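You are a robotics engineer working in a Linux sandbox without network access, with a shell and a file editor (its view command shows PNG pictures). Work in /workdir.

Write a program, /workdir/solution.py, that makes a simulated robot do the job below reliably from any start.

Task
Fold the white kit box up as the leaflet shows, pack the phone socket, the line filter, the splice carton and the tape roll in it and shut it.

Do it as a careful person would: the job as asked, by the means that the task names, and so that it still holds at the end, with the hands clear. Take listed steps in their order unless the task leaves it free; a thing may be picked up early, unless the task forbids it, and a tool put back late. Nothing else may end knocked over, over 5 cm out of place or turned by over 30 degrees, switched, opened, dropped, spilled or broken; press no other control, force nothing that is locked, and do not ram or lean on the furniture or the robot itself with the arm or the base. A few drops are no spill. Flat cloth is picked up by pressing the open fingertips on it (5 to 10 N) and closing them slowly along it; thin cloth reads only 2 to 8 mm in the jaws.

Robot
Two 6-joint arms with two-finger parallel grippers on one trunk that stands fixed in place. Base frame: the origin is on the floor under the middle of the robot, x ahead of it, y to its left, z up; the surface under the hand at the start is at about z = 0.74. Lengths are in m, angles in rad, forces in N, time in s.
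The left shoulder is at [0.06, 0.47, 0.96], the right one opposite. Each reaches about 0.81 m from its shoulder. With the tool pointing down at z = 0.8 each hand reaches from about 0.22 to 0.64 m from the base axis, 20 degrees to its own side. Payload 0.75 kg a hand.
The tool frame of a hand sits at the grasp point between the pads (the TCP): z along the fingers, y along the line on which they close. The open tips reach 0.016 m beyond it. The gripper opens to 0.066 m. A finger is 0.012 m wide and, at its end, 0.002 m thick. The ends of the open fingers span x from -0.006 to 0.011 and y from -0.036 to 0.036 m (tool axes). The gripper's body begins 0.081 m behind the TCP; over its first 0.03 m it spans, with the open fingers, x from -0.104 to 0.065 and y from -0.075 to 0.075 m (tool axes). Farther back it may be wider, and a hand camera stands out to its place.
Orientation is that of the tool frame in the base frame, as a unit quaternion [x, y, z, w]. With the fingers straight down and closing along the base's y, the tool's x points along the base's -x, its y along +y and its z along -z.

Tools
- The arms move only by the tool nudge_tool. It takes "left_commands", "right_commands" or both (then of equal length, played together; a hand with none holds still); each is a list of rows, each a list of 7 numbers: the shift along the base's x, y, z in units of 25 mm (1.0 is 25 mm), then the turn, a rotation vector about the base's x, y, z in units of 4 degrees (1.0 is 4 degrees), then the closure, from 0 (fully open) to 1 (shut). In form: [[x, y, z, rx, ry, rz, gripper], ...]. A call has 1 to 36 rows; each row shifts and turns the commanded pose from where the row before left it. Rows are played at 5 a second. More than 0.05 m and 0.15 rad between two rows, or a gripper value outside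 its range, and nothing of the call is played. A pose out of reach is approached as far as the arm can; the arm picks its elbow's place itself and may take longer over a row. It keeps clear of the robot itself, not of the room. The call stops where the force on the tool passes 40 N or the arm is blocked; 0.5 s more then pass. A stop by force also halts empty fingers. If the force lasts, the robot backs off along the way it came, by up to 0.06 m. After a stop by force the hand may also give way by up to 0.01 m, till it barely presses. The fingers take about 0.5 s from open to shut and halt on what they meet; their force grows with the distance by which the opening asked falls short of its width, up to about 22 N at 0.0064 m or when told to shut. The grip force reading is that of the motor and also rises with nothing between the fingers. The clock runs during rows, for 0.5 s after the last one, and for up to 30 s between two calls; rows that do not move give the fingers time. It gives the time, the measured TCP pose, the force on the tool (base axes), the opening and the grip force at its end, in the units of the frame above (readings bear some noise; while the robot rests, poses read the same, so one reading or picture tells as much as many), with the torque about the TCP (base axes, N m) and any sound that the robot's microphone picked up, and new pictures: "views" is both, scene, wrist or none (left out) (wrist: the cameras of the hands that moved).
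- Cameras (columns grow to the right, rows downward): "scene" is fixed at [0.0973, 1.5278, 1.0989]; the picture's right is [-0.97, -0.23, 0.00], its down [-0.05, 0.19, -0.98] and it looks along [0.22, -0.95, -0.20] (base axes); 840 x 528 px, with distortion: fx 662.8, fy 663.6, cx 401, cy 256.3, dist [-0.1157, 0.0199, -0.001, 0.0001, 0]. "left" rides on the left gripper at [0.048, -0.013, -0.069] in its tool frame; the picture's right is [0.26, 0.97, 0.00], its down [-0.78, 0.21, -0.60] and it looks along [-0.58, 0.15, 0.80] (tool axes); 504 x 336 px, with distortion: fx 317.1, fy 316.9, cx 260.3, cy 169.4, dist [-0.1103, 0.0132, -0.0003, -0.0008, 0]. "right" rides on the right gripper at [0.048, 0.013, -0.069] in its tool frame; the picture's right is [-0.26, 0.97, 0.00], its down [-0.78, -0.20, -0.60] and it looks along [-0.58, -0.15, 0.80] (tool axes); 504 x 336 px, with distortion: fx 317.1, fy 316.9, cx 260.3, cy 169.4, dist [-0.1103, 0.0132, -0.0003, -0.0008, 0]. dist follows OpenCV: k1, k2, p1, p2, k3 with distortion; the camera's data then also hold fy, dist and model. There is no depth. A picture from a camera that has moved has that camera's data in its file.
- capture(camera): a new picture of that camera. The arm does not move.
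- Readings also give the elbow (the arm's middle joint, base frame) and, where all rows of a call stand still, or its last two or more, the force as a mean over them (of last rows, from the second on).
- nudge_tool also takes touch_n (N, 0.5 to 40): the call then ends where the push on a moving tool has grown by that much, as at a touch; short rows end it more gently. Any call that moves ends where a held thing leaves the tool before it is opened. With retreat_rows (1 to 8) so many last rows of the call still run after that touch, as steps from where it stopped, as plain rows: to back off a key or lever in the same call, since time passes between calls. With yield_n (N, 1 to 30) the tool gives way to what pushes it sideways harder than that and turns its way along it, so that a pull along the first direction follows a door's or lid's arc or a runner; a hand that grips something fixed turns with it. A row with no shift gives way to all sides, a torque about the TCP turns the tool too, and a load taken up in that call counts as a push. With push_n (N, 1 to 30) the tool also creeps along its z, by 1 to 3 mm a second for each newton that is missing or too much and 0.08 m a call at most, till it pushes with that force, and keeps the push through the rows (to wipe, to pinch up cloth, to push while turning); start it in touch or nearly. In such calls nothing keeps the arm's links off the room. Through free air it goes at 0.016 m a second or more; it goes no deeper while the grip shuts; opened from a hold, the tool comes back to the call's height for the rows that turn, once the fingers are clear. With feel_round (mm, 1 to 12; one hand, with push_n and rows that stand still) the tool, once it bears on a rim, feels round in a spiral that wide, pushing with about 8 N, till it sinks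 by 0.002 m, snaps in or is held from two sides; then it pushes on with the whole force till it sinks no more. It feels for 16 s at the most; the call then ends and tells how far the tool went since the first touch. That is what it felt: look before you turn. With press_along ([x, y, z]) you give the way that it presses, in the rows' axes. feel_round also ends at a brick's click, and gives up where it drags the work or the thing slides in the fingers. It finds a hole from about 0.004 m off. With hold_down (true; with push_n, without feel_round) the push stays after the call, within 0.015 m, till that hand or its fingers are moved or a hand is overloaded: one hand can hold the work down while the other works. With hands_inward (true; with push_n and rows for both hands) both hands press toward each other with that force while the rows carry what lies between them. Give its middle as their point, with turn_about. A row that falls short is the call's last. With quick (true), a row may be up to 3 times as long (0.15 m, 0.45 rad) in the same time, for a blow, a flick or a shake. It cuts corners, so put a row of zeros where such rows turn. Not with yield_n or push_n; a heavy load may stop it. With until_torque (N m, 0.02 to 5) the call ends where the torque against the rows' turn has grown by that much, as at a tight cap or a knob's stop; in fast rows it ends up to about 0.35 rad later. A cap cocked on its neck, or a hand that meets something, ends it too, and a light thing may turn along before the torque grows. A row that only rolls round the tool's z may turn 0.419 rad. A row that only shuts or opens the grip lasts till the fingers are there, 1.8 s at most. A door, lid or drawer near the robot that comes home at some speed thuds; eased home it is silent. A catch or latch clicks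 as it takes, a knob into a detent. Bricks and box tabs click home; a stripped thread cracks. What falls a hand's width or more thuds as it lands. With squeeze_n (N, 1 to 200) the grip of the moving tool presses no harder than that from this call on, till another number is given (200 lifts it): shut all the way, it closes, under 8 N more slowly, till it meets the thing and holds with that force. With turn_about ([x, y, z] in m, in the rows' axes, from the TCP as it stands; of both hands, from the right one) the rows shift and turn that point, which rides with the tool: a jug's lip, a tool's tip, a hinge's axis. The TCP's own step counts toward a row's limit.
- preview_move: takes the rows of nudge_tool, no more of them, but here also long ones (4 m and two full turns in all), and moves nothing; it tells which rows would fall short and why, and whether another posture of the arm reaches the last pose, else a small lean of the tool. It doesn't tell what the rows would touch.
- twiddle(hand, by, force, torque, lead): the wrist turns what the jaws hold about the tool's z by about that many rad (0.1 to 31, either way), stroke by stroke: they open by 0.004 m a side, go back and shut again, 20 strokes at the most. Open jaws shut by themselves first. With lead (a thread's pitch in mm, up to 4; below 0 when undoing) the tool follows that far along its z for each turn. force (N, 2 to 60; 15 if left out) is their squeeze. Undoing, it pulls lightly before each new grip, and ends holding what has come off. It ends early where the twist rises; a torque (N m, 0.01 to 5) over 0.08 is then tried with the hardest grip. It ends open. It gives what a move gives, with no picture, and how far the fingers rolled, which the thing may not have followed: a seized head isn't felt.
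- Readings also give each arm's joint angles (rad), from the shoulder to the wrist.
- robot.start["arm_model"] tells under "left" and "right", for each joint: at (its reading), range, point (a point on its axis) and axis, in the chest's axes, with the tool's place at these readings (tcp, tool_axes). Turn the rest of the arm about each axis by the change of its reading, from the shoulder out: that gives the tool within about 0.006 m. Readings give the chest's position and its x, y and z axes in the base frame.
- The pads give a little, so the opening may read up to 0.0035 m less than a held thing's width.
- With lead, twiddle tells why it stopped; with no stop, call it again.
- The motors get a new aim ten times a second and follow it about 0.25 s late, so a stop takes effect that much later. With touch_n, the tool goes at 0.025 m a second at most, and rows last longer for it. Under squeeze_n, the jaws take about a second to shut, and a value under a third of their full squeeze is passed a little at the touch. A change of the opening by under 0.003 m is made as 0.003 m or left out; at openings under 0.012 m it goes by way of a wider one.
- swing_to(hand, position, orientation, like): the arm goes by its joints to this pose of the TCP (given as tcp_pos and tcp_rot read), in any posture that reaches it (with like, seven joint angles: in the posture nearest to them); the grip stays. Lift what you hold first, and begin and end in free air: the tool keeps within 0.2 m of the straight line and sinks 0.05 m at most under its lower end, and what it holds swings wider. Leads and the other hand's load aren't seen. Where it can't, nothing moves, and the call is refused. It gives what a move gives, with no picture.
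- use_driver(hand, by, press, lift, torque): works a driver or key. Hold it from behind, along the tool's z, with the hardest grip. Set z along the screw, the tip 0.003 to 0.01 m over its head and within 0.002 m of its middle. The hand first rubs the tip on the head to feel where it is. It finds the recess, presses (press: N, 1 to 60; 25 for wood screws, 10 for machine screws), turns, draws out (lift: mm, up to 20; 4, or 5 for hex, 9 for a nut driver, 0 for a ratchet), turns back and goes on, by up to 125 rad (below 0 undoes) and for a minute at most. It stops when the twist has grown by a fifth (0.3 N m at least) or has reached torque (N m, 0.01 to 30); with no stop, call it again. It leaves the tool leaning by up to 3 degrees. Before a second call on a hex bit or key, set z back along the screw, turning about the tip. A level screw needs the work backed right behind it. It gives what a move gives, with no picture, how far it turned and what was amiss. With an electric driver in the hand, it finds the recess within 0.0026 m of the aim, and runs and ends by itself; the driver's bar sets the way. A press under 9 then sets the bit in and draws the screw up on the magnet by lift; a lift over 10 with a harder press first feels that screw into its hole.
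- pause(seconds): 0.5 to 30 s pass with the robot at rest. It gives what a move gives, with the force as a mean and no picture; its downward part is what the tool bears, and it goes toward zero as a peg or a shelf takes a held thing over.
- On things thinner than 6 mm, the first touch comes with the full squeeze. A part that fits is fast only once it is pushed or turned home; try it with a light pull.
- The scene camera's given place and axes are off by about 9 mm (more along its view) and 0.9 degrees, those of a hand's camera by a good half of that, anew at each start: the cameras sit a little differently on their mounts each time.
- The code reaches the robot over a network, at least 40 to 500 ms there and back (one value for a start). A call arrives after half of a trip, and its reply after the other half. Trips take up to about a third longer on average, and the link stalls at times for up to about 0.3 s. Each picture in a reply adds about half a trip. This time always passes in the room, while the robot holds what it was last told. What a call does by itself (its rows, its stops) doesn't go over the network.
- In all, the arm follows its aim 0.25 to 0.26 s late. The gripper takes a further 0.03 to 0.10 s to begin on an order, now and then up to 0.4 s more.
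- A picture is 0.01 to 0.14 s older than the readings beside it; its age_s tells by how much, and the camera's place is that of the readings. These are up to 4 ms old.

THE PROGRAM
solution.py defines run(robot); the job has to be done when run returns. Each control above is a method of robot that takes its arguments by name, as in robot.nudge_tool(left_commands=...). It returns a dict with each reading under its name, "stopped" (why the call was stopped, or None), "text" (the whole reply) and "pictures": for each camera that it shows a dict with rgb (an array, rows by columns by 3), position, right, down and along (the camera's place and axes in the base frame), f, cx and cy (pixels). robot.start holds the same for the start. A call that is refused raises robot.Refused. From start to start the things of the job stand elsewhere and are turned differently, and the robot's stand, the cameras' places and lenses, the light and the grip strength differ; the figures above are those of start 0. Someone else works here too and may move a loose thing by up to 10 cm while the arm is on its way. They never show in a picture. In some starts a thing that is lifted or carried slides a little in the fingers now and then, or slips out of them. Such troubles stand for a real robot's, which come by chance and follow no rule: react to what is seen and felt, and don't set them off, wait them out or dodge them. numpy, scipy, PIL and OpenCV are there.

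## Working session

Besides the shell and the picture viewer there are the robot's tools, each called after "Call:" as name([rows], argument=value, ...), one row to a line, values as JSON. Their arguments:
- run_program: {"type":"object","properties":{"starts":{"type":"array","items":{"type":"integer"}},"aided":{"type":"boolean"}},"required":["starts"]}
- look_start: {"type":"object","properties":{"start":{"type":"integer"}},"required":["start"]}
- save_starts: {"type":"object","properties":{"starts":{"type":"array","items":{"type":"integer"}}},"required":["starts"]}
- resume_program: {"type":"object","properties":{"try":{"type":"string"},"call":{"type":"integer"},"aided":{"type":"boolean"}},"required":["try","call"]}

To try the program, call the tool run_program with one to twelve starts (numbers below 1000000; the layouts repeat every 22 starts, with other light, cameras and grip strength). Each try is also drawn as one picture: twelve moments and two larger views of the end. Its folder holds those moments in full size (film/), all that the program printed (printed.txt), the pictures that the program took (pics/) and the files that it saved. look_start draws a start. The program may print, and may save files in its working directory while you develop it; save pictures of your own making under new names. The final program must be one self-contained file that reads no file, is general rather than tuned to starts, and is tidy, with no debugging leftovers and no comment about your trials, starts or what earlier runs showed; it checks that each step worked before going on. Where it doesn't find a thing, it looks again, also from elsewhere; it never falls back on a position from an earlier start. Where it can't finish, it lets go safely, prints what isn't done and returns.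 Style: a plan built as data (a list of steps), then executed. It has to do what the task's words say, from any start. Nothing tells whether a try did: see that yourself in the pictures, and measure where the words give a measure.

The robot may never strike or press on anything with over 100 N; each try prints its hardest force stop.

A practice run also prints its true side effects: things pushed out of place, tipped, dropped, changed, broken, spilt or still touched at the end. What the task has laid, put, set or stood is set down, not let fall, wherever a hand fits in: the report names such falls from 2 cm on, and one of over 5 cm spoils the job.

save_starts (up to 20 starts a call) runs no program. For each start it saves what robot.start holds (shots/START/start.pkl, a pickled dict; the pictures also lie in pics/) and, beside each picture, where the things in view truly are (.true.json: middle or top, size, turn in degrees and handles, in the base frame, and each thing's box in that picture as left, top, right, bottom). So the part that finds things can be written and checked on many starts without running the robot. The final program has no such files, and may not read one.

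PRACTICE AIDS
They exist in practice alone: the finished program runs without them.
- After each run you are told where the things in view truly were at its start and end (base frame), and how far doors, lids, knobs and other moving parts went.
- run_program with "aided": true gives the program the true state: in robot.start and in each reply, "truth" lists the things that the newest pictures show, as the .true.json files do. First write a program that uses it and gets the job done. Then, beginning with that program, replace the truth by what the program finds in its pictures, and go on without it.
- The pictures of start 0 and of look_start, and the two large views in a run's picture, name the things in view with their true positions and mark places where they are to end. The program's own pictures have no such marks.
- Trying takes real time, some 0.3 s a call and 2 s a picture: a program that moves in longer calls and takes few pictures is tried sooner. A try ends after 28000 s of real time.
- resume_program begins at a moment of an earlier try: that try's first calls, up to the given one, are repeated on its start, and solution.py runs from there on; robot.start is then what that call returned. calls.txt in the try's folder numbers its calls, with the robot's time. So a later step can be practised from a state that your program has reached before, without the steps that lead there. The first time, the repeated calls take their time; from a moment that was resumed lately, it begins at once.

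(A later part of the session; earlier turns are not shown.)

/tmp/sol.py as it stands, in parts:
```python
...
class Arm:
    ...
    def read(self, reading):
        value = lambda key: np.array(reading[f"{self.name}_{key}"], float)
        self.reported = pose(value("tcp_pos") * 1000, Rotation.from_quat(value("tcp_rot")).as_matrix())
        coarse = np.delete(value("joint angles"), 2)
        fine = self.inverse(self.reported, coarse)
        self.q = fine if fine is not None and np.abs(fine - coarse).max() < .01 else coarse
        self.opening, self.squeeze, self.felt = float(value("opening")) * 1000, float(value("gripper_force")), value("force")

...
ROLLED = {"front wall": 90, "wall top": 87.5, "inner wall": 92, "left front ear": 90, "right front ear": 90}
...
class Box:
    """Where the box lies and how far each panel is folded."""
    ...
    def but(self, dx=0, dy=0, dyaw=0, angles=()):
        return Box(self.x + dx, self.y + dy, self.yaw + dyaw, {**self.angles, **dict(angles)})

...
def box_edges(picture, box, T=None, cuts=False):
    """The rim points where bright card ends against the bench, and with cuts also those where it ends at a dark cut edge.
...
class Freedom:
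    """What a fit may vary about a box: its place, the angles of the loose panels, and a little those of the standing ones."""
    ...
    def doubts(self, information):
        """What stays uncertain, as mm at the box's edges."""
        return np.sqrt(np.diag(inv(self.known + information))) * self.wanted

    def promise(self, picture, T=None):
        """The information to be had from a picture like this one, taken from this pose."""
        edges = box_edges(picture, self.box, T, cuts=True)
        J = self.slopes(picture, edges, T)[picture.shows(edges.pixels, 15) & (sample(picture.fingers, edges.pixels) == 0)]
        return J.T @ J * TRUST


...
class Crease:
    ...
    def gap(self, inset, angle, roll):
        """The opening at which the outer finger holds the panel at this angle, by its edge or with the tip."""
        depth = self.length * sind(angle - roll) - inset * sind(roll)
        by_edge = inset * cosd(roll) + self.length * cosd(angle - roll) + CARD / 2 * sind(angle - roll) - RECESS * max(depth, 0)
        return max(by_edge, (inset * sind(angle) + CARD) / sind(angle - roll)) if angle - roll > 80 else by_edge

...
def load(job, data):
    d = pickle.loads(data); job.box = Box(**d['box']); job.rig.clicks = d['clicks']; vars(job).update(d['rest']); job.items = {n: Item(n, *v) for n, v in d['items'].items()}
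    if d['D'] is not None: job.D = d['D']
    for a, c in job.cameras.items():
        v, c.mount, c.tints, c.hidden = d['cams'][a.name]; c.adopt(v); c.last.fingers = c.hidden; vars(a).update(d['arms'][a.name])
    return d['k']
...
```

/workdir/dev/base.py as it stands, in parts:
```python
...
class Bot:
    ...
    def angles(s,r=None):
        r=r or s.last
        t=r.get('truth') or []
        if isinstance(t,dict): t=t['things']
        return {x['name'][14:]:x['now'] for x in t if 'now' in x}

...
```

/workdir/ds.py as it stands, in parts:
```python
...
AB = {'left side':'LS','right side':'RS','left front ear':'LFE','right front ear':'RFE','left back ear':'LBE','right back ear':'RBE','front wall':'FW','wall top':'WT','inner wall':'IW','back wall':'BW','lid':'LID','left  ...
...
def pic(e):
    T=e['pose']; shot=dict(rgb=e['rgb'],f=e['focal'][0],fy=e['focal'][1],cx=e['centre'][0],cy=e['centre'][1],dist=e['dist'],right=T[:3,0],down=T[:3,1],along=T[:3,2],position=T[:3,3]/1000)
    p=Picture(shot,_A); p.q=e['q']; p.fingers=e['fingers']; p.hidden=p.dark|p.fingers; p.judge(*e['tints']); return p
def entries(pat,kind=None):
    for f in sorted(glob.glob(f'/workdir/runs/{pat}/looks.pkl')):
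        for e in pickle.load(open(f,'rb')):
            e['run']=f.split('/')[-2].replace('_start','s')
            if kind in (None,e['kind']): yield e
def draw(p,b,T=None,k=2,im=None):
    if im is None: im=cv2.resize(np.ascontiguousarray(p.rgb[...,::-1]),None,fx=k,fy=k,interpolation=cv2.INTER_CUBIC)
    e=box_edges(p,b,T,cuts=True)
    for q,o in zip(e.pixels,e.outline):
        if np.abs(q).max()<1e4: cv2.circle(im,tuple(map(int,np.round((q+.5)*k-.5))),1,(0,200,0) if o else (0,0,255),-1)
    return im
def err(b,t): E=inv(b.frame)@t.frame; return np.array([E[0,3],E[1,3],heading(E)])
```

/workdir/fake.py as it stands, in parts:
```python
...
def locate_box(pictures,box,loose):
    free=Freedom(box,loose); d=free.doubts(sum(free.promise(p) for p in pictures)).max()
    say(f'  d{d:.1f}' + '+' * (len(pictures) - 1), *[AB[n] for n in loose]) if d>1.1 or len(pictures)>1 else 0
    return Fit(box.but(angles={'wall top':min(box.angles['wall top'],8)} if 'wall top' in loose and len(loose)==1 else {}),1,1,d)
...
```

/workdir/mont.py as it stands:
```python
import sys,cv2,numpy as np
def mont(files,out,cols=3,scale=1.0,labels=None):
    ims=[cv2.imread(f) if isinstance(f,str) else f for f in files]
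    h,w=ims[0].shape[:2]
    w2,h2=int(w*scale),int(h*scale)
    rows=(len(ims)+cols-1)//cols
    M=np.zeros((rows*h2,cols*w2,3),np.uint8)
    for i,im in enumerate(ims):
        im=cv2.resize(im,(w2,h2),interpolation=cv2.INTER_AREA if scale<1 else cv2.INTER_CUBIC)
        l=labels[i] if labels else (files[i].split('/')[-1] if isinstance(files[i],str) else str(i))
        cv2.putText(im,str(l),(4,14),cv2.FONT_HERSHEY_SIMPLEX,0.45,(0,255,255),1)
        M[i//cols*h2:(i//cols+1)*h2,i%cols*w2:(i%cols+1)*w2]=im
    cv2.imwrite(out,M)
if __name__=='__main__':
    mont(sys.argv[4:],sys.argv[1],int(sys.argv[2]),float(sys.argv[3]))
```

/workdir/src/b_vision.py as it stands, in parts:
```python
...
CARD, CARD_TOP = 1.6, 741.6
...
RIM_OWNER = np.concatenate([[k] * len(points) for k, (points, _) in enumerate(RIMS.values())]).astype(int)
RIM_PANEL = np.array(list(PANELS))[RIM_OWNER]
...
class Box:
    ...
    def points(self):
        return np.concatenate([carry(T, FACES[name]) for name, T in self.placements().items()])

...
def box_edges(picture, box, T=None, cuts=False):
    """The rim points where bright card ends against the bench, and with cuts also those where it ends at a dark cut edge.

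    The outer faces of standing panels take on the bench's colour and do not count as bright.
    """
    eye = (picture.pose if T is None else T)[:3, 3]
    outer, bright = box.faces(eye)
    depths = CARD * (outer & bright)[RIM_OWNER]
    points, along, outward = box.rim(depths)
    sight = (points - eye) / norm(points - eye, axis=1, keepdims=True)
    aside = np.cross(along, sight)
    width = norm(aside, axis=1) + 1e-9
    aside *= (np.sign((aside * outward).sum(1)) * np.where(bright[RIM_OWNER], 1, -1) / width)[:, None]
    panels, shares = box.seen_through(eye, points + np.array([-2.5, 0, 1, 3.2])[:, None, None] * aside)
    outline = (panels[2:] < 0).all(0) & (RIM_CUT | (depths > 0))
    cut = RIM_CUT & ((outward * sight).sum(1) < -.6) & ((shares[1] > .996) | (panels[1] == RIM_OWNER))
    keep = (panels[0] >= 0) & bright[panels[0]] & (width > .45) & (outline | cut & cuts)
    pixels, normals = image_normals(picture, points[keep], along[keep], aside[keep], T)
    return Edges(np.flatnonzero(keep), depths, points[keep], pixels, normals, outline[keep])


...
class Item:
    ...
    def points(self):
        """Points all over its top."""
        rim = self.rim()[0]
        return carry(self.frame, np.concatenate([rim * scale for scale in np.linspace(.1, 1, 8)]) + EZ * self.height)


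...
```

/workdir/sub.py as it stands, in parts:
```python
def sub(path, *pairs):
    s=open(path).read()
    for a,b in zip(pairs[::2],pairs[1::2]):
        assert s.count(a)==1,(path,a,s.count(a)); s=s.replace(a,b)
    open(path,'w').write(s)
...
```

```bash
cd /workdir; cat src/b_vision.py | sed -n 331,630p
```

```text
        """The information to be had from a picture like this one, taken from this pose."""
        edges = box_edges(picture, self.box, T, cuts=True)
        J = self.slopes(picture, edges, T)[picture.shows(edges.pixels, 15) & (sample(picture.fingers, edges.pixels) == 0)]
        return J.T @ J * TRUST


Fit = namedtuple("Fit", "box share score doubt")
TRUST = .12    # the weight of an edge point, per px squared; neighbours err alike


def fit_box(pictures, box, loose, leave_out=()):
    """Refine the box's place and angles on its edges."""
    free = Freedom(box, loose)
    x = np.zeros(len(free.known))
    for reach in (7, 3.5, 2):
        parts = []
        for picture in pictures:
            edges = box_edges(picture, free.varied(x), cuts=True)
            used = in_sight(picture, edges.pixels) & ~np.isin(RIM_PANEL[edges.index], leave_out)
            parts.append((np.nan_to_num(-match_box(picture, edges, reach), nan=99)[used], free.slopes(picture, edges)[used]))
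        e, J = map(np.concatenate, zip(*parts))
        for scale in np.geomspace(reach / 2, reach / 3, 8):
            weighted = J.T / (1 + (e / scale) ** 2) ** 2 * TRUST
            step = -np.linalg.solve(weighted @ J + free.known, weighted @ e + free.known @ x)
            x, e = x + step, e + J @ step
    close = (np.abs(e) < 1.3).sum()
    return Fit(free.varied(x), close / max(len(e), 40), close - .4 * len(e), free.doubts(weighted @ J).max())


def locate_box(pictures, box, loose):
    """Fit the box near where it was or, failing that, farther off. loose gives the range of angles of the panels that may have moved."""
    unsure = [member for name in loose for member in family(name)]
    fits, tried = [], []
    for slack in (0, 18, 50, 130):
        if slack > 18 and max(fit.share for fit in fits) > .85:
            break
        start = search_box(pictures, box, slack, slack / 4, 10, unsure)[0] if slack > 18 else box
        start = search_box(pictures, start, 18, 4, 3, unsure)[0] if slack else box
        start = fit_box(pictures, start, {}, unsure).box
        if all(norm(start.rim()[0] - other, axis=1).max() > 2 for other in tried):
            tried.append(start.rim()[0])
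            start, lead = best_angles(pictures, start, loose)
            fit = fit_box(pictures, start, loose)
            fits.append(fit._replace(doubt=max(fit.doubt, 3 / (lead + .1))))
    return max(fits, key=lambda fit: fit.score)


# ---------------------------------------------------------------- the things to pack

BENCH = CARD_TOP - CARD
SIZES = {"phone socket": (55, 55, 24), "line filter": (60, 40, 22), "splice carton": (70, 45, 25), "tape roll": (54, 54, 19)}
GRID = np.stack([*np.mgrid[230:770:3, -420:930:3], np.zeros((180, 450))], -1)    # the bench, seen from above


class Item:
    """One of the things to pack, lying flat."""

    def __init__(self, name, x, y, yaw):
        self.name, self.x, self.y, self.yaw = name, x, y, yaw
        self.length, self.width, self.height = SIZES[name]
        self.round = name == "tape roll"

    @property
    def frame(self):
        return pose([self.x, self.y, BENCH], about_z(np.radians(self.yaw)))

    def rim(self):
        """Points round its foot and the directions that lead off it, in its own axes."""
        if self.round:
            outward = np.array([[cosd(a), sind(a), 0] for a in range(0, 360, 9)])
            return outward * self.width / 2, outward
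        return rim_samples(np.array([[1, -1], [1, 1], [-1, 1], [-1, -1]]) * [self.length, self.width] / 2, 5)

    def points(self):
        """Points all over its top."""
        rim = self.rim()[0]
        return carry(self.frame, np.concatenate([rim * scale for scale in np.linspace(.1, 1, 8)]) + EZ * self.height)


def colour_of(picture, name):
    """How much each pixel looks like this thing, from 0 to about 1."""
    red, green, blue = cv2.split(picture.smooth + 1)
    if name == "phone socket":
        return np.float32(blue / picture.level * 3)
    if name == "line filter":
        return np.float32(np.clip((.62 - red / picture.level) / .25, 0, 1))
    likeness = (red / green - 1.65) / .6 if name == "tape roll" else (.8 - blue / red / picture.bench_tint) / .25 * (green > .62 * red)
    return np.float32(np.clip(likeness, 0, 1) * (red > 25))


def likely_places(picture, name, colour, count=6):
    """The bench points over which the picture has a spot of this thing's colour and size; for the socket, its jack."""
    pixels = picture.project(GRID + EZ * (BENCH + SIZES[name][2]))
    seen = np.float32(picture.shows(pixels) & (sample(picture.fingers, pixels) == 0))
    blurred = lambda image, size: cv2.GaussianBlur(sample(image, pixels) * seen, (0, 0), size / 3)
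    white = blurred(picture.card * (picture.blue > .6 * picture.level), 13)
    if name == "phone socket":
        spots = (1 - blurred(np.float32(picture.blue > .72 * cv2.dilate(picture.blue, square(25))), 4)) * (white - .45) * 3 * seen
    elif name == "splice carton":
        spots = blurred(colour, 22) * white * 2
    else:
        spots = blurred(colour, 17) - blurred(colour, 40)
    tops = np.argwhere((spots == cv2.dilate(spots, square(13))) & (spots > .04))
    return [GRID[tuple(top)] for top in sorted(tops, key=lambda top: -spots[tuple(top)])[:count]]


def search_item(picture, colour, item, shift, spin, steps):
    """Slide and turn a thing's outline over the picture; the best place and the mean contrast along its outline."""
    grid = np.linspace(-shift, shift, steps)
    shifts = np.array([(x, y, 0) for x in grid for y in grid])[:, None]
    rim, off_rim = item.rim()
    best, across = (-np.inf, item), max(1.8, shift / steps * 2)
    for yaw in [item.yaw] if item.round else item.yaw + np.linspace(-spin, spin, 2 * steps + 1):
        T = Item(item.name, item.x, item.y, yaw).frame
        points, outward = carry(T, rim), off_rim @ T[:3, :3].T
        side_shows = (((picture.pose[:3, 3] - points) * outward).sum(1) > 0) & (item.name != "phone socket")
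        points[~side_shows, 2] += item.height
        inner, outer = (picture.project(points + shifts + outward * s) for s in (-across, across))
        seen = picture.shows(outer) & (sample(picture.fingers, outer) == 0)
        score = (np.tanh(1.5 * (sample(colour, inner) - sample(colour, outer))) * seen).mean(1)
        k = score.argmax()
        if score[k] > best[0]:
            best = (score[k], Item(item.name, item.x + shifts[k, 0, 0], item.y + shifts[k, 0, 1], yaw))
    return best[1], best[0]


def find_item(picture, name, known=None):
    """The thing as the picture shows it, or None, and how clearly. It is readily believed to be where it was known to be."""
    colour, found = colour_of(picture, name), [(None, 0)]
    if known:
        item, score = search_item(picture, colour, known, 4, 6, 9)
        found.append((item, score + .2))
    for x, y, _ in likely_places(picture, name, colour):
        item = search_item(picture, colour, Item(name, x, y, 0), *((8, 45, 9) if name == "phone socket" else (33, 90, 17)))[0]
        found.append(search_item(picture, colour, item, 3, 6, 7))
    return max(found, key=lambda pair: pair[1])


def bare_bench(picture):
    """Where on the grid the picture shows nothing but the bench."""
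    pixels = picture.project(GRID + EZ * BENCH)
    return in_sight(picture, pixels) & (np.abs(sample(picture.tint, pixels) / picture.bench_tint - 1) < .15)


# ---------------------------------------------------------------- calibration

# Three edges of a finger (tool axes, y from its inner face), each with a point beside it on the finger.
FINGER_EDGES = np.array([[(8.11, 2.16, 15.26), (16.07, 19.76, -25)], [(8.11, 0, 15.26), (-1.64, 0, 15.26)],
                         [(-1.64, 0, 15.26), (-16.43, 4.04, -25)]])
# Spreads of the joint offsets and of the errors of the camera's mount, the arm's base and the tool.
SPREADS = np.r_[.015, .015, .015, .06, .04, .05, [5] * 3, [.007] * 3, [8] * 3, [.012] * 3, .4, .4, .8, [.001] * 3]


def finger_samples():
    points, along, outward = [], [], []
    for s in (1, -1):
        for (a, b), ts in zip(FINGER_EDGES, (np.linspace(.08, 1, 10), np.linspace(.15, .85, 6), np.linspace(.08, 1, 10))):
            for t in ts:
                p = a + (b - a) * t
                points.append((p + EY * OPEN / 2) * [1, s, 1])
                along.append(unit(b - a) * [1, s, 1])
                outward.append(unit(p - [0, 3, -5]) * [1, s, 1])
    return np.array(points), np.array(along), np.array(outward)


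class Camera:
    """A hand's camera. Its pictures of the flat blank and of the fingers calibrate it and its arm."""

    def __init__(self, rig, arm):
        self.rig, self.arm, self.rng = rig, arm, np.random.default_rng(1)
        self.last = Picture(rig.robot.start["pictures"][arm.name], arm)
        self.mount = self.last.mount
        self.forget()

    def forget(self):
        self.views, self.fingers, self.tints, self.hidden = [], None, None, None
        self.adopt(np.zeros(24))

    def pose_at(self, q, values=None):
        offsets, mount, base, tool = (self.values if values is None else values).reshape(4, 6)
        return twist(base) @ self.arm.forward(q + offsets) @ twist(tool) @ twist(mount) @ self.mount

    def take(self):
        """The picture of the last move, or a new one."""
        name = self.arm.name
        shot = self.rig.reply.get("pictures", {}).pop(name, None) or self.rig.robot.capture(camera=name)["pictures"][name]
        picture = self.last = Picture(shot, self.arm)
        picture.pose = self.pose_at(picture.q)
        picture.fingers = picture.dark if self.hidden is None else self.hidden
        picture.hidden = picture.dark | picture.fingers
        picture.judge(*(self.tints or self.guess_tints(picture)))
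        return picture

    @staticmethod
    def guess_tints(picture):
        tints = picture.tint[picture.smooth[..., 0] >= np.percentile(picture.smooth[..., 0], 40)]
        card, bench = np.percentile(tints, [97, 25])
        return (card, bench) if card > 1.25 * bench else (1.6 * bench, bench)

    def aim(self, target, distance, R):
        """The tool pose with these axes from which the camera sees the target in its middle."""
        T = pose(R=R) @ self.mount
        return pose(np.asarray(target) - T[:3, 2] * distance - T[:3, 3], R)

    def add_view(self, picture, box, slack):
        """Fit the camera's pose to the flat blank's outline. Returns whether it fits."""
        T = box.frame @ inv(search_box([picture], box, slack, slack / 6, max(3, slack / 10))[0].frame) @ picture.pose
        for reach in (16, 12, 8, 5, 3, 2):
            points, pixels, normals = box_edges(picture, box, T)[2:5]
            found, good = find_edges(picture.blue if reach < 8 else picture.paleness, pixels, normals, reach, 14)
            good &= picture.shows(pixels) & in_sight(picture, found)
            if good.sum() < 60:
                return False
            errors = lambda x: ((picture.project(points[good], T @ twist(x)) - found[good]) * normals[good]).sum(1)
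            fit = least_squares(lambda x: np.r_[errors(x), x[:3] / 50, x[3:] * 5], np.zeros(6),
                                loss="cauchy", f_scale=reach / 4, x_scale=[1] * 3 + [.003] * 3)
            T = T @ twist(fit.x)
        expected = in_sight(picture, pixels).sum()
        if (np.abs(fit.fun[:-6]) < .7).sum() < max(50, .65 * expected):
            return False
        weight = np.linalg.cholesky(fit.jac.T @ fit.jac).T
        self.views.append((picture, inv(box.frame) @ T, weight))
        inner, outer = (np.median(sample(picture.tint, pixels[good] + s * normals[good])) for s in (-6, 6))
        self.tints = (inner, outer) if self.tints is None else tuple(.7 * np.array(self.tints) + .3 * np.array([inner, outer]))
        return True

    def find_fingers(self):
        """Against the brightest background of all views, find the fingers' edges and mask them."""
        picture = self.views[0][0]
        red = np.sort([view[0].smooth[..., 0] for view in self.views], 0)[-2]
        self.hidden = cv2.dilate((red < .55 * np.median(red)).astype(np.uint8), square(9))
        points, along, outward = finger_samples()
        x = np.zeros(6)
        for reach in (30, 15, 6, 3, 2):
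            pixels, normals = image_normals(picture, points, along, outward, twist(x) @ self.mount)
            found, good = find_edges(-red, pixels, normals, reach, 25)
            good &= picture.shows(found)

            def errors(x, p=points[good], f=found[good], n=normals[good]):
                return ((picture.project(p, twist(x) @ self.mount) - f) * n).sum(1)
            x = least_squares(lambda x: np.r_[errors(x), x / SPREADS[6:12] / 4], x, loss="soft_l1",
                              f_scale=reach / 4, x_scale=SPREADS[6:12]).x
        self.fingers = errors

    def adjust(self, box, free_box):
        """Find the errors that explain all views, and with free_box the blank's place too."""
        def errors(x):
            frame = box.but(*x[24:] * free_box).frame
            parts = [x[:24] / SPREADS, x[24:] / 200]
            for picture, seen, weight in self.views:
                D = inv(frame @ seen) @ self.pose_at(picture.q, x[:24])
                parts.append(weight @ np.r_[D[:3, 3], cv2.Rodrigues(D[:3, :3])[0].ravel()] * 1.2)
            if self.fingers:
                parts.append(self.fingers(x[6:12]) * 3)
            return np.concatenate(parts)
        fit = least_squares(errors, np.r_[self.values, 0, 0, 0], x_scale=np.r_[SPREADS, 10, 10, 1], loss="soft_l1", f_scale=3)
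        self.adopt(fit.x[:24])
        self.misfits = norm(fit.fun[27:27 + 6 * len(self.views)].reshape(-1, 6), axis=1)
        box = box.but(*fit.x[24:] * free_box)
        if len(self.views) > 5 and self.misfits.max() > max(12, 4 * np.median(self.misfits)):
            del self.views[self.misfits.argmax()]
            return self.adjust(box, free_box)
        return box

    def adopt(self, values):
        self.values = np.array(values)
        offsets, _, base, tool = self.values.reshape(4, 6)
        self.arm.offsets, self.arm.base, self.arm.tool = offsets, twist(base), twist(tool)

    def viewpoints(self, frame, extent, distances, floor, count):
        """Joint angles from which the camera looks down at points within this extent of a frame's origin."""
        arm, options = self.arm, []
        for _ in range(8000):
            tilt, nod, spin, *offset = self.rng.uniform(-1, 1, 6)
            R = turn(EX, 40 * tilt) @ turn(EY, 35 * nod) @ turn(EZ, 140 * spin) @ DOWN
            if (R @ self.mount[:3, 2])[2] > -.72:
                continue
            T = self.aim(carry(frame, np.multiply(offset, [*extent, 0])), self.rng.uniform(*distances), R)
            x, _, z = T[:3, 3]
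            if 270 < x < 490 and 270 < x - 130 * R[0, 2] < 490 and z > floor and arm.room([T]) > .25:
                q = arm.joints_for(T)
                options += [q] * int(abs(q[3]) < 1.3 and abs(q[5]) < 2.6)
            if len(options) == count:
                break
        return options

    def plan_views(self, box, count):
        """Poses over the blank that tell most about the errors, in a short order."""
        options, gains = self.viewpoints(box.frame @ pose(EY * 60), (50, 210), (230, 400), BENCH + 100, 120), []
        for q in options:
            C = inv(self.pose_at(q))
            moved = [C @ self.pose_at(q, self.values + d) for d in np.diag(SPREADS) * .01]
            J = np.array([np.r_[D[:3, 3] / .5, logr(D[:3, :3]) / .0015] for D in moved]).T * 100
            gains.append(J.T @ J)
        known, chosen = np.eye(24), []
        while len(chosen) < min(count, len(options)):
            k = max(set(range(len(options))) - set(chosen), key=lambda k: np.linalg.slogdet(known + gains[k])[1])
            known = known + gains[k]
            chosen.append(k)
        return sorted((options[k] for k in chosen), key=lambda q: q[5] * np.sign(-self.arm.q[5] + 1e-9))
```

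```bash
cd /workdir; cat ds.py; cat an43.py; cat sub.py
```

```text
# dataset of wrist pictures with truth from runs' looks.pkl
import pickle,glob,os,sys,time
exec(''.join(open(f).read() for f in sorted(glob.glob('/workdir/src/[a-m]_*.py'))))
from mont import mont
AB = {'left side':'LS','right side':'RS','left front ear':'LFE','right front ear':'RFE','left back ear':'LBE','right back ear':'RBE','front wall':'FW','wall top':'WT','inner wall':'IW','back wall':'BW','lid':'LID','left lid wing':'LW','right lid wing':'RW','lid flap':'FL'}
class _A: q=np.zeros(6); reported=np.eye(4)
def pic(e):
    T=e['pose']; shot=dict(rgb=e['rgb'],f=e['focal'][0],fy=e['focal'][1],cx=e['centre'][0],cy=e['centre'][1],dist=e['dist'],right=T[:3,0],down=T[:3,1],along=T[:3,2],position=T[:3,3]/1000)
    p=Picture(shot,_A); p.q=e['q']; p.fingers=e['fingers']; p.hidden=p.dark|p.fingers; p.judge(*e['tints']); return p
def entries(pat,kind=None):
    for f in sorted(glob.glob(f'/workdir/runs/{pat}/looks.pkl')):
        for e in pickle.load(open(f,'rb')):
            e['run']=f.split('/')[-2].replace('_start','s')
            if kind in (None,e['kind']): yield e
def draw(p,b,T=None,k=2,im=None):
    if im is None: im=cv2.resize(np.ascontiguousarray(p.rgb[...,::-1]),None,fx=k,fy=k,interpolation=cv2.INTER_CUBIC)
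    e=box_edges(p,b,T,cuts=True)
    for q,o in zip(e.pixels,e.outline):
        if np.abs(q).max()<1e4: cv2.circle(im,tuple(map(int,np.round((q+.5)*k-.5))),1,(0,200,0) if o else (0,0,255),-1)
    return im
def err(b,t): E=inv(b.frame)@t.frame; return np.array([E[0,3],E[1,3],heading(E)])
exec(open('/workdir/ds.py').read())
from multiprocessing import Pool
ES=[e for e in entries(sys.argv[1],'look') if e['true']]
def one(k):
    e=ES[k]; p=pic(e); t=Box(**e['true']); pr=Box(**e['prior'])
    pr=pr.but(angles={n:t.angles[n]+np.sign(pr.angles[n]-t.angles[n])*1.5 for n in PANELS if n not in e['loose'] and abs(pr.angles[n]-t.angles[n])>6 and n in e['seen'] and n not in ('inner wall','wall top')})
    if pr.angles['inner wall']: pr=pr.but(angles=ROLLED)
    t0=time.time(); f=locate_box([p],pr,e['loose']); t0=time.time()-t0; b=f.box
    tr=lambda B,n: B.angles[n]+(B.angles['inner wall'] if n=='wall top' else 0)
    da={AB[n]:f"{tr(b,n):.0f}/{tr(t,n):.0f}" for n in e['loose'] if n in e['seen'] and abs(tr(b,n)-tr(t,n))>4.5}
    return f"{e['run'][1:]}c{e['call']}",f.share,err(b,t),da,f.doubt,t0
with Pool(2) as P: res=P.map(one,range(len(ES)))
ok=[r for r in res if r[1]>.85 and r[4]<1]
E=np.array([r[2] for r in ok]); print(len(res),len(E),'rms',np.sqrt((E**2).mean(0)).round(2),'share',np.percentile([r[1] for r in res],[5,15,50]).round(2),'doubt',np.percentile([r[4] for r in res],[50,75,90]).round(2),'t',np.mean([r[5] for r in res]).round(2),np.max([r[5] for r in res]).round(1))
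for r in res:
    if np.abs(r[2]).max()>2.3 or r[3] or r[1]<.85: print('*'*int(r[1]>.85 and r[4]<1)+r[0],f'{r[1]:.2f} d{r[4]:.1f}',np.round(r[2],1).tolist(),r[3] or '',end=' | ')
def sub(path, *pairs):
    s=open(path).read()
    for a,b in zip(pairs[::2],pairs[1::2]):
        assert s.count(a)==1,(path,a,s.count(a)); s=s.replace(a,b)
    open(path,'w').write(s)
def between(path, a, b, new):
    s=open(path).read(); i=s.index(a); j=s.index(b,i) if b else len(s); open(path,'w').write(s[:i]+new+s[j:])
```

```bash
cd /workdir; cat > an47.py <<'E'
exec(open('/workdir/ds.py').read())
ES=[e for e in entries('058*','look') if e['true'] and 'lid' in e['loose'] and e['prior']['angles']['lid']>60]
ims=[]
for e in ES:
    p=pic(e); pr=Box(**e['prior']); f=locate_box([p],pr,e['loose']); t=Box(**e['true'])
    fr=Freedom(f.box,e['loose']); print(e['run'],e['call'],round(f.share,2),round(f.doubt,1),err(f.box,t).round(1),{n:round(f.box.angles[n]) for n in e['loose']},fr.names,fr.doubts(fr.promise(p)).round(1))
    ims.append(draw(p,f.box))
cv2.imwrite('/workdir/v/a.png',np.vstack(ims[:2]))
E
python3 an47.py
```

```text
058s14 561 0.93 0.8 [-0.9  0.4  0.2] {'back wall': 87, 'lid': 94} ['back wall', 'lid', 'lid flap', 'right side', 'right back ear', 'right lid wing', 'left side', 'left back ear', 'left lid wing'] [0.6 0.3 0.5 0.2 0.3 0.  0.  0.  0.  0.  0.  0. ]
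058s14 575 0.88 1.4 [-1.6 -1.6 -0.1] {'back wall': 90, 'lid': 92} ['back wall', 'lid', 'lid flap', 'right side', 'right back ear', 'right lid wing', 'left side', 'left back ear', 'left lid wing'] [1.  1.  1.1 0.5 0.8 0.  0.  0.  0.  0.  0.  0. ]
058s4 576 0.91 0.9 [ 0.7 -0.7  0.3] {'back wall': 89, 'lid': 92} ['back wall', 'lid', 'lid flap', 'right side', 'right back ear', 'right lid wing', 'left side', 'left back ear', 'left lid wing'] [0.8 0.4 0.6 0.2 0.9 0.  0.  0.  0.  0.  0.  0. ]
```

View /workdir/v/a.png

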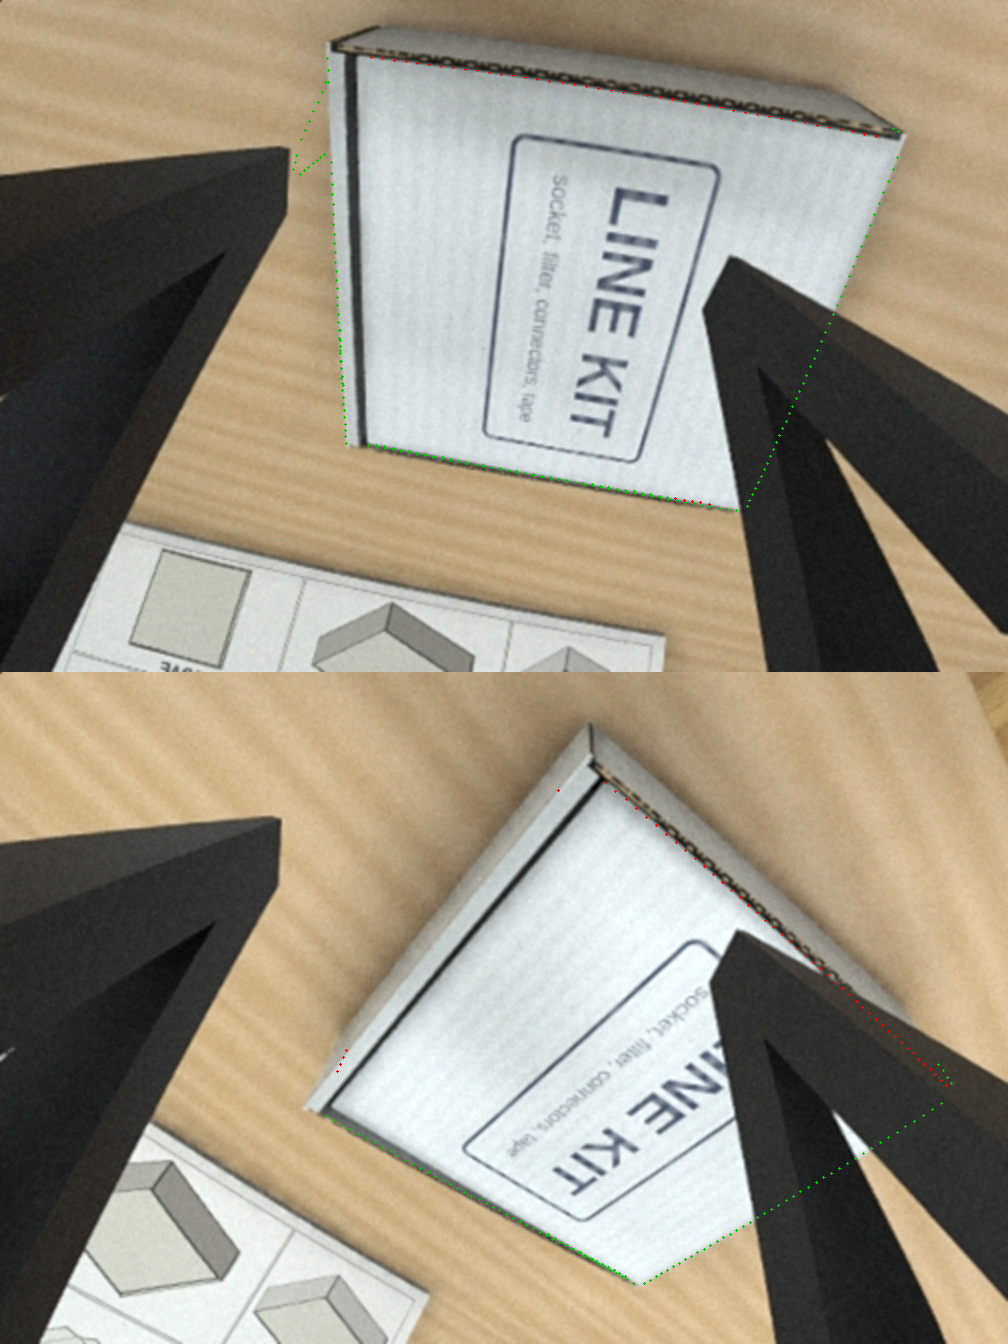

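```bash
cd /workdir; cat > an48.py <<'E'
exec(open('/workdir/ds.py').read())
ES=[e for e in entries('058*','look') if e['true'] and 'lid' in e['loose'] and e['prior']['angles']['lid']>60]
L=[e for e in pickle.load(open('/tmp/f3/looks.pkl','rb')) if e['kind']=='look' and e['prior']['angles']['lid']>60][:3]
ims=[]
for e in L:
    p=pic(e); pr=Box(**e['prior']); fr=Freedom(pr,e['loose']); print({AB[k]:round(v) for k,v in pr.angles.items() if k in AB},fr.doubts(fr.promise(p)).round(1), e['pose'][:3,2].round(2))
    ims.append(draw(p,pr,k=1))
cv2.imwrite('/workdir/v/a.png',np.hstack(ims))
E
python3 an48.py
```

```text
Traceback (most recent call last):
  File "/workdir/an48.py", line 8, in <module>
    cv2.imwrite('/workdir/v/a.png',np.hstack(ims))
                                   ~~~~~~~~~^^^^^
ValueError: need at least one array to concatenate
```

View /workdir/v/a.png

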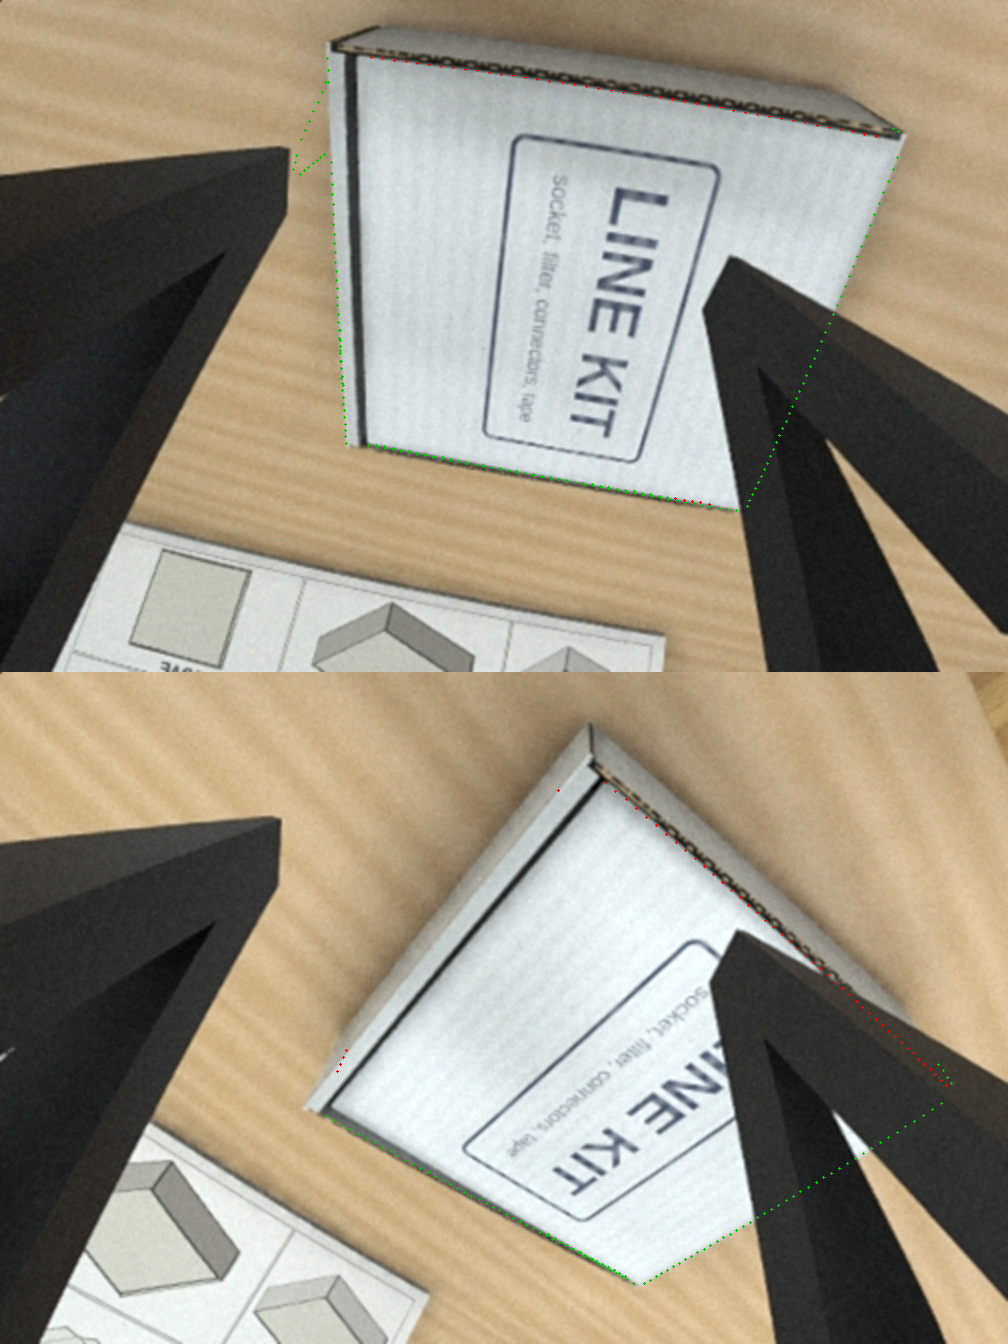

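```bash
cd /workdir; cat > an48.py <<'E'
exec(open('/workdir/ds.py').read())
ES=[e for e in entries('058*','look') if e['true'] and 'lid' in e['loose'] and e['prior']['angles']['lid']>60]
for e in ES:
    p=pic(e); pr=Box(**e['prior']); print({AB[k]:round(v) for k,v in pr.angles.items() if k in AB}); print({AB[k]:round(v) for k,v in e['true']['angles'].items() if k in AB})
    for ch in ({},ROLLED,{**ROLLED,"left side": 89.5, "right side": 89.5},{**ROLLED,"left side": 89.5, "right side": 89.5,'left lid wing':95,'right lid wing':95},{**ROLLED,"left side": 89.5, "right side": 89.5,'left lid wing':95,'right lid wing':95,'back wall':88,'lid':91}):
        b=pr.but(angles=ch); fr=Freedom(b,e['loose']); print(fr.doubts(fr.promise(p)).round(1)[:5], len(box_edges(p,b,cuts=True).index), locate_box([p],b,e['loose'])[1:])
E
python3 an48.py
```

```text
{'FW': 90, 'WT': 67, 'IW': 93, 'BW': 89, 'LID': 92, 'FL': 88, 'RS': 93, 'RFE': 81, 'RBE': 90, 'RW': 90, 'LS': 90, 'LFE': 64, 'LBE': 87, 'LW': 88}
{'FW': 90, 'WT': 87, 'IW': 92, 'BW': 88, 'LID': 93, 'FL': 87, 'RS': 93, 'RFE': 81, 'RBE': 90, 'RW': 90, 'LS': 90, 'LFE': 90, 'LBE': 90, 'LW': 89}
[0.7 0.3 0.5 0.2 0.3] 223 (np.float64(0.9310344827586207), np.float64(107.8), np.float64(0.768691809932791))
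[0.7 0.4 0.6 0.2 0.3] 207 (np.float64(0.9307359307359307), np.float64(122.6), np.float64(0.867201248113911))
[0.8 0.4 0.6 0.2 4.5] 176 (np.float64(0.7318181818181818), np.float64(73.0), np.float64(1.2627232658211305))
[0.8 0.4 0.6 0.2 4.5] 176 (np.float64(0.7318181818181818), np.float64(73.0), np.float64(1.2627232658211305))
[0.7 0.4 0.8 0.2 0.3] 181 (np.float64(0.8626373626373627), np.float64(84.2), np.float64(1.2752204639661924))
{'FW': 89, 'WT': 67, 'IW': 93, 'BW': 100, 'LID': 80, 'FL': 88, 'RS': 94, 'RFE': 80, 'RBE': 90, 'RW': 90, 'LS': 90, 'LFE': 64, 'LBE': 87, 'LW': 88}
{'FW': 90, 'WT': 87, 'IW': 92, 'BW': 87, 'LID': 94, 'FL': 86, 'RS': 94, 'RFE': 90, 'RBE': 90, 'RW': 90, 'LS': 90, 'LFE': 90, 'LBE': 90, 'LW': 89}
[0.7 1.  0.7 0.4 0.5] 188 (np.float64(0.8761904761904762), np.float64(50.0), np.float64(1.3830782741854777))
[0.7 1.4 0.7 0.5 0.6] 184 (np.float64(0.8823529411764706), np.float64(49.199999999999996), np.float64(7.827814897311555))
[0.8 1.5 0.7 0.6 1.8] 139 (np.float64(0.8837209302325582), np.float64(41.6), np.float64(2.2555920408098515))
[0.8 1.5 0.7 0.6 1.8] 139 (np.float64(0.8837209302325582), np.float64(41.6), np.float64(2.2555920408098515))
[1.  8.4 0.7 2.9 2.9] 163 (np.float64(0.8837209302325582), np.float64(41.6), np.float64(2.288868473110317))
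{'FW': 88, 'WT': 120, 'IW': 92, 'BW': 89, 'LID': 92, 'FL': 88, 'RS': 91, 'RFE': 79, 'RBE': 91, 'RW': 99, 'LS': 93, 'LFE': 77, 'LBE': 87, 'LW': 92}
{'FW': 90, 'WT': 86, 'IW': 93, 'BW': 88, 'LID': 94, 'FL': 86, 'RS': 91, 'RFE': 79, 'RBE': 91, 'RW': 99, 'LS': 91, 'LFE': 90, 'LBE': 90, 'LW': 90}
[0.8 0.4 0.6 0.2 4.5] 191 (np.float64(0.9098712446351931), np.float64(118.8), np.float64(0.9423874822189316))
[1.  0.4 0.6 0.2 4.5] 175 (np.float64(0.9166666666666666), np.float64(111.6), np.float64(0.9927099323701852))
[1.  0.4 0.6 0.2 4.5] 171 (np.float64(0.7329545454545454), np.float64(58.599999999999994), np.float64(4.349622711538402))
[1.  0.4 0.6 0.2 4.5] 171 (np.float64(0.7329545454545454), np.float64(58.599999999999994), np.float64(4.349622711538402))
[1.  0.4 0.7 0.2 0.3] 174 (np.float64(0.7329545454545454), np.float64(58.599999999999994), np.float64(4.359363511415575))
```

```bash
cd /workdir; python3 - <<'E'
from sub import *
sub('src/b_vision.py','''    keep = (panels[0] >= 0) & bright[panels[0]] & (width > .45) & (outline | cut & cuts)''','''    cut |= (RIM_PANEL == "lid") & (depths > 0) & (panels[0] == RIM_OWNER)
    keep = (panels[0] >= 0) & bright[panels[0]] & (width > .45) & (outline | cut & cuts)''',
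'''and with cuts also those where it ends at a dark cut edge.''','''and with cuts also those where it ends at a cut edge or gap.''')
E
cat > an48.py <<'E'
exec(open('/workdir/ds.py').read())
ES=[e for e in entries('058*','look') if e['true'] and 'lid' in e['loose'] and e['prior']['angles']['lid']>60]; ims=[]
for e in ES:
    p=pic(e); pr=Box(**e['prior']); t=Box(**e['true'])
    for ch in (ROLLED,{**ROLLED,"left side": 89.5, "right side": 89.5,'left lid wing':95,'right lid wing':95},{**ROLLED,"left side": 91, "right side": 92,'back wall':88,'lid':91}):
        b=pr.but(angles=ch); fr=Freedom(b,e['loose']); f=locate_box([p],b,e['loose']); print(fr.doubts(fr.promise(p)).round(1)[:5], np.round(f[1:],2), err(f.box,t).round(1), [round(f.box.angles[n]) for n in ('back wall','lid','left side','right side')], round(f.box.points()[:,2].max()-CARD_TOP))
    ims.append(draw(p,f.box))
cv2.imwrite('/workdir/v/a.png',np.vstack(ims[::2]))
E
python3 an48.py; grep -h "roll_inner\|fold_ear\|back_wall_up" runs/058_start14/trace.txt runs/058_start4/trace.txt | grep -o "^c[0-9]* t[0-9]* [a-z_]*\|RS[0-9]*\|LS[0-9]*" | paste - - - | awk '{print $1,$3,$4,$5}' | uniq -f2 | tr '\n' '|'
```

```text
[0.3 0.4 0.4 0.2 0.2] [  0.99 163.2    0.46] [0.3 0.8 0.2] [87, 94, 93, 93] 52
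[0.3 0.4 0.4 0.2 0.2] [  0.89 135.2    0.47] [0.3 0.8 0.2] [87, 94, 93, 90] 52
[0.3 0.4 0.4 0.2 0.2] [  0.99 162.2    0.45] [0.3 0.8 0.2] [87, 94, 93, 92] 52
[0.2 1.4 0.5 0.5 0.5] [ 0.9  94.8   8.39] [-1.  -1.6  0.2] [90, 92, 91, 94] 52
[0.2 1.4 0.5 0.5 0.5] [ 0.83 65.2   1.83] [-0.5 -7.8  0.2] [96, 86, 92, 90] 52
[0.5 7.9 0.4 2.7 2.6] [ 0.88 73.8   1.89] [-0.5 -7.9  0.3] [96, 86, 92, 92] 52
[0.3 0.4 0.4 0.2 0.2] [  0.93 152.4    0.51] [0.1 1.6 0.2] [86, 95, 93, 92] 52
[0.3 0.4 0.4 0.2 0.2] [  0.85 129.4    0.55] [-0.2  1.6  0.2] [87, 95, 92, 90] 52
[0.3 0.4 0.4 0.2 0.2] [  0.95 158.4    0.52] [-0.1  1.6  0.3] [86, 95, 93, 93] 52
c303 fold_ear LS79 RS77|c305 fold_ear LS79 RS74|c315 fold_ear LS76 RS74|c317 fold_ear LS74 RS74|c318 fold_ear LS72 RS74|c355 roll_inner_wall LS70 RS70|c357 roll_inner_wall LS69 RS69|c359 roll_inner_wall LS70 RS70|c360 roll_inner_wall LS82 RS82|c361 roll_inner_wall LS80 RS81|c364 roll_inner_wall LS87 RS87|c365 roll_inner_wall LS90 RS90|c366 click_tabs LS89 RS89|c384 fold_ear LS89 RS91|c409 fold_ear LS91 RS91|c422 back_wall_up LS91 c423|LS91 t1118 back_wall_up LS91|RS91 t760 fold_ear LS78|RS74 t805 fold_ear LS74|RS74 t810 fold_ear LS73|RS74 t813 fold_ear LS71|RS74 t852 fold_ear LS74|RS74 t973 roll_inner_wall LS71|RS70 t979 roll_inner_wall LS69|RS69 t982 roll_inner_wall LS70|RS70 t986 roll_inner_wall LS82|RS82 t991 roll_inner_wall LS79|RS79 t992 roll_inner_wall LS78|RS79 t998 roll_inner_wall LS86|RS86 t1000 roll_inner_wall LS90|RS90 t1003 click_tabs LS89|RS89 t1046 roll_inner_wall LS89|RS89 t1128 click_tabs LS89|RS89 t1151 roll_inner_wall LS89|RS89 t1179 fold_ear LS89|RS91 t1198 fold_ear LS92|RS91 t1246 fold_ear LS91|RS92 t1285 back_wall_up LS91|c450 back_wall_up LS91 c451|LS91   |
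```

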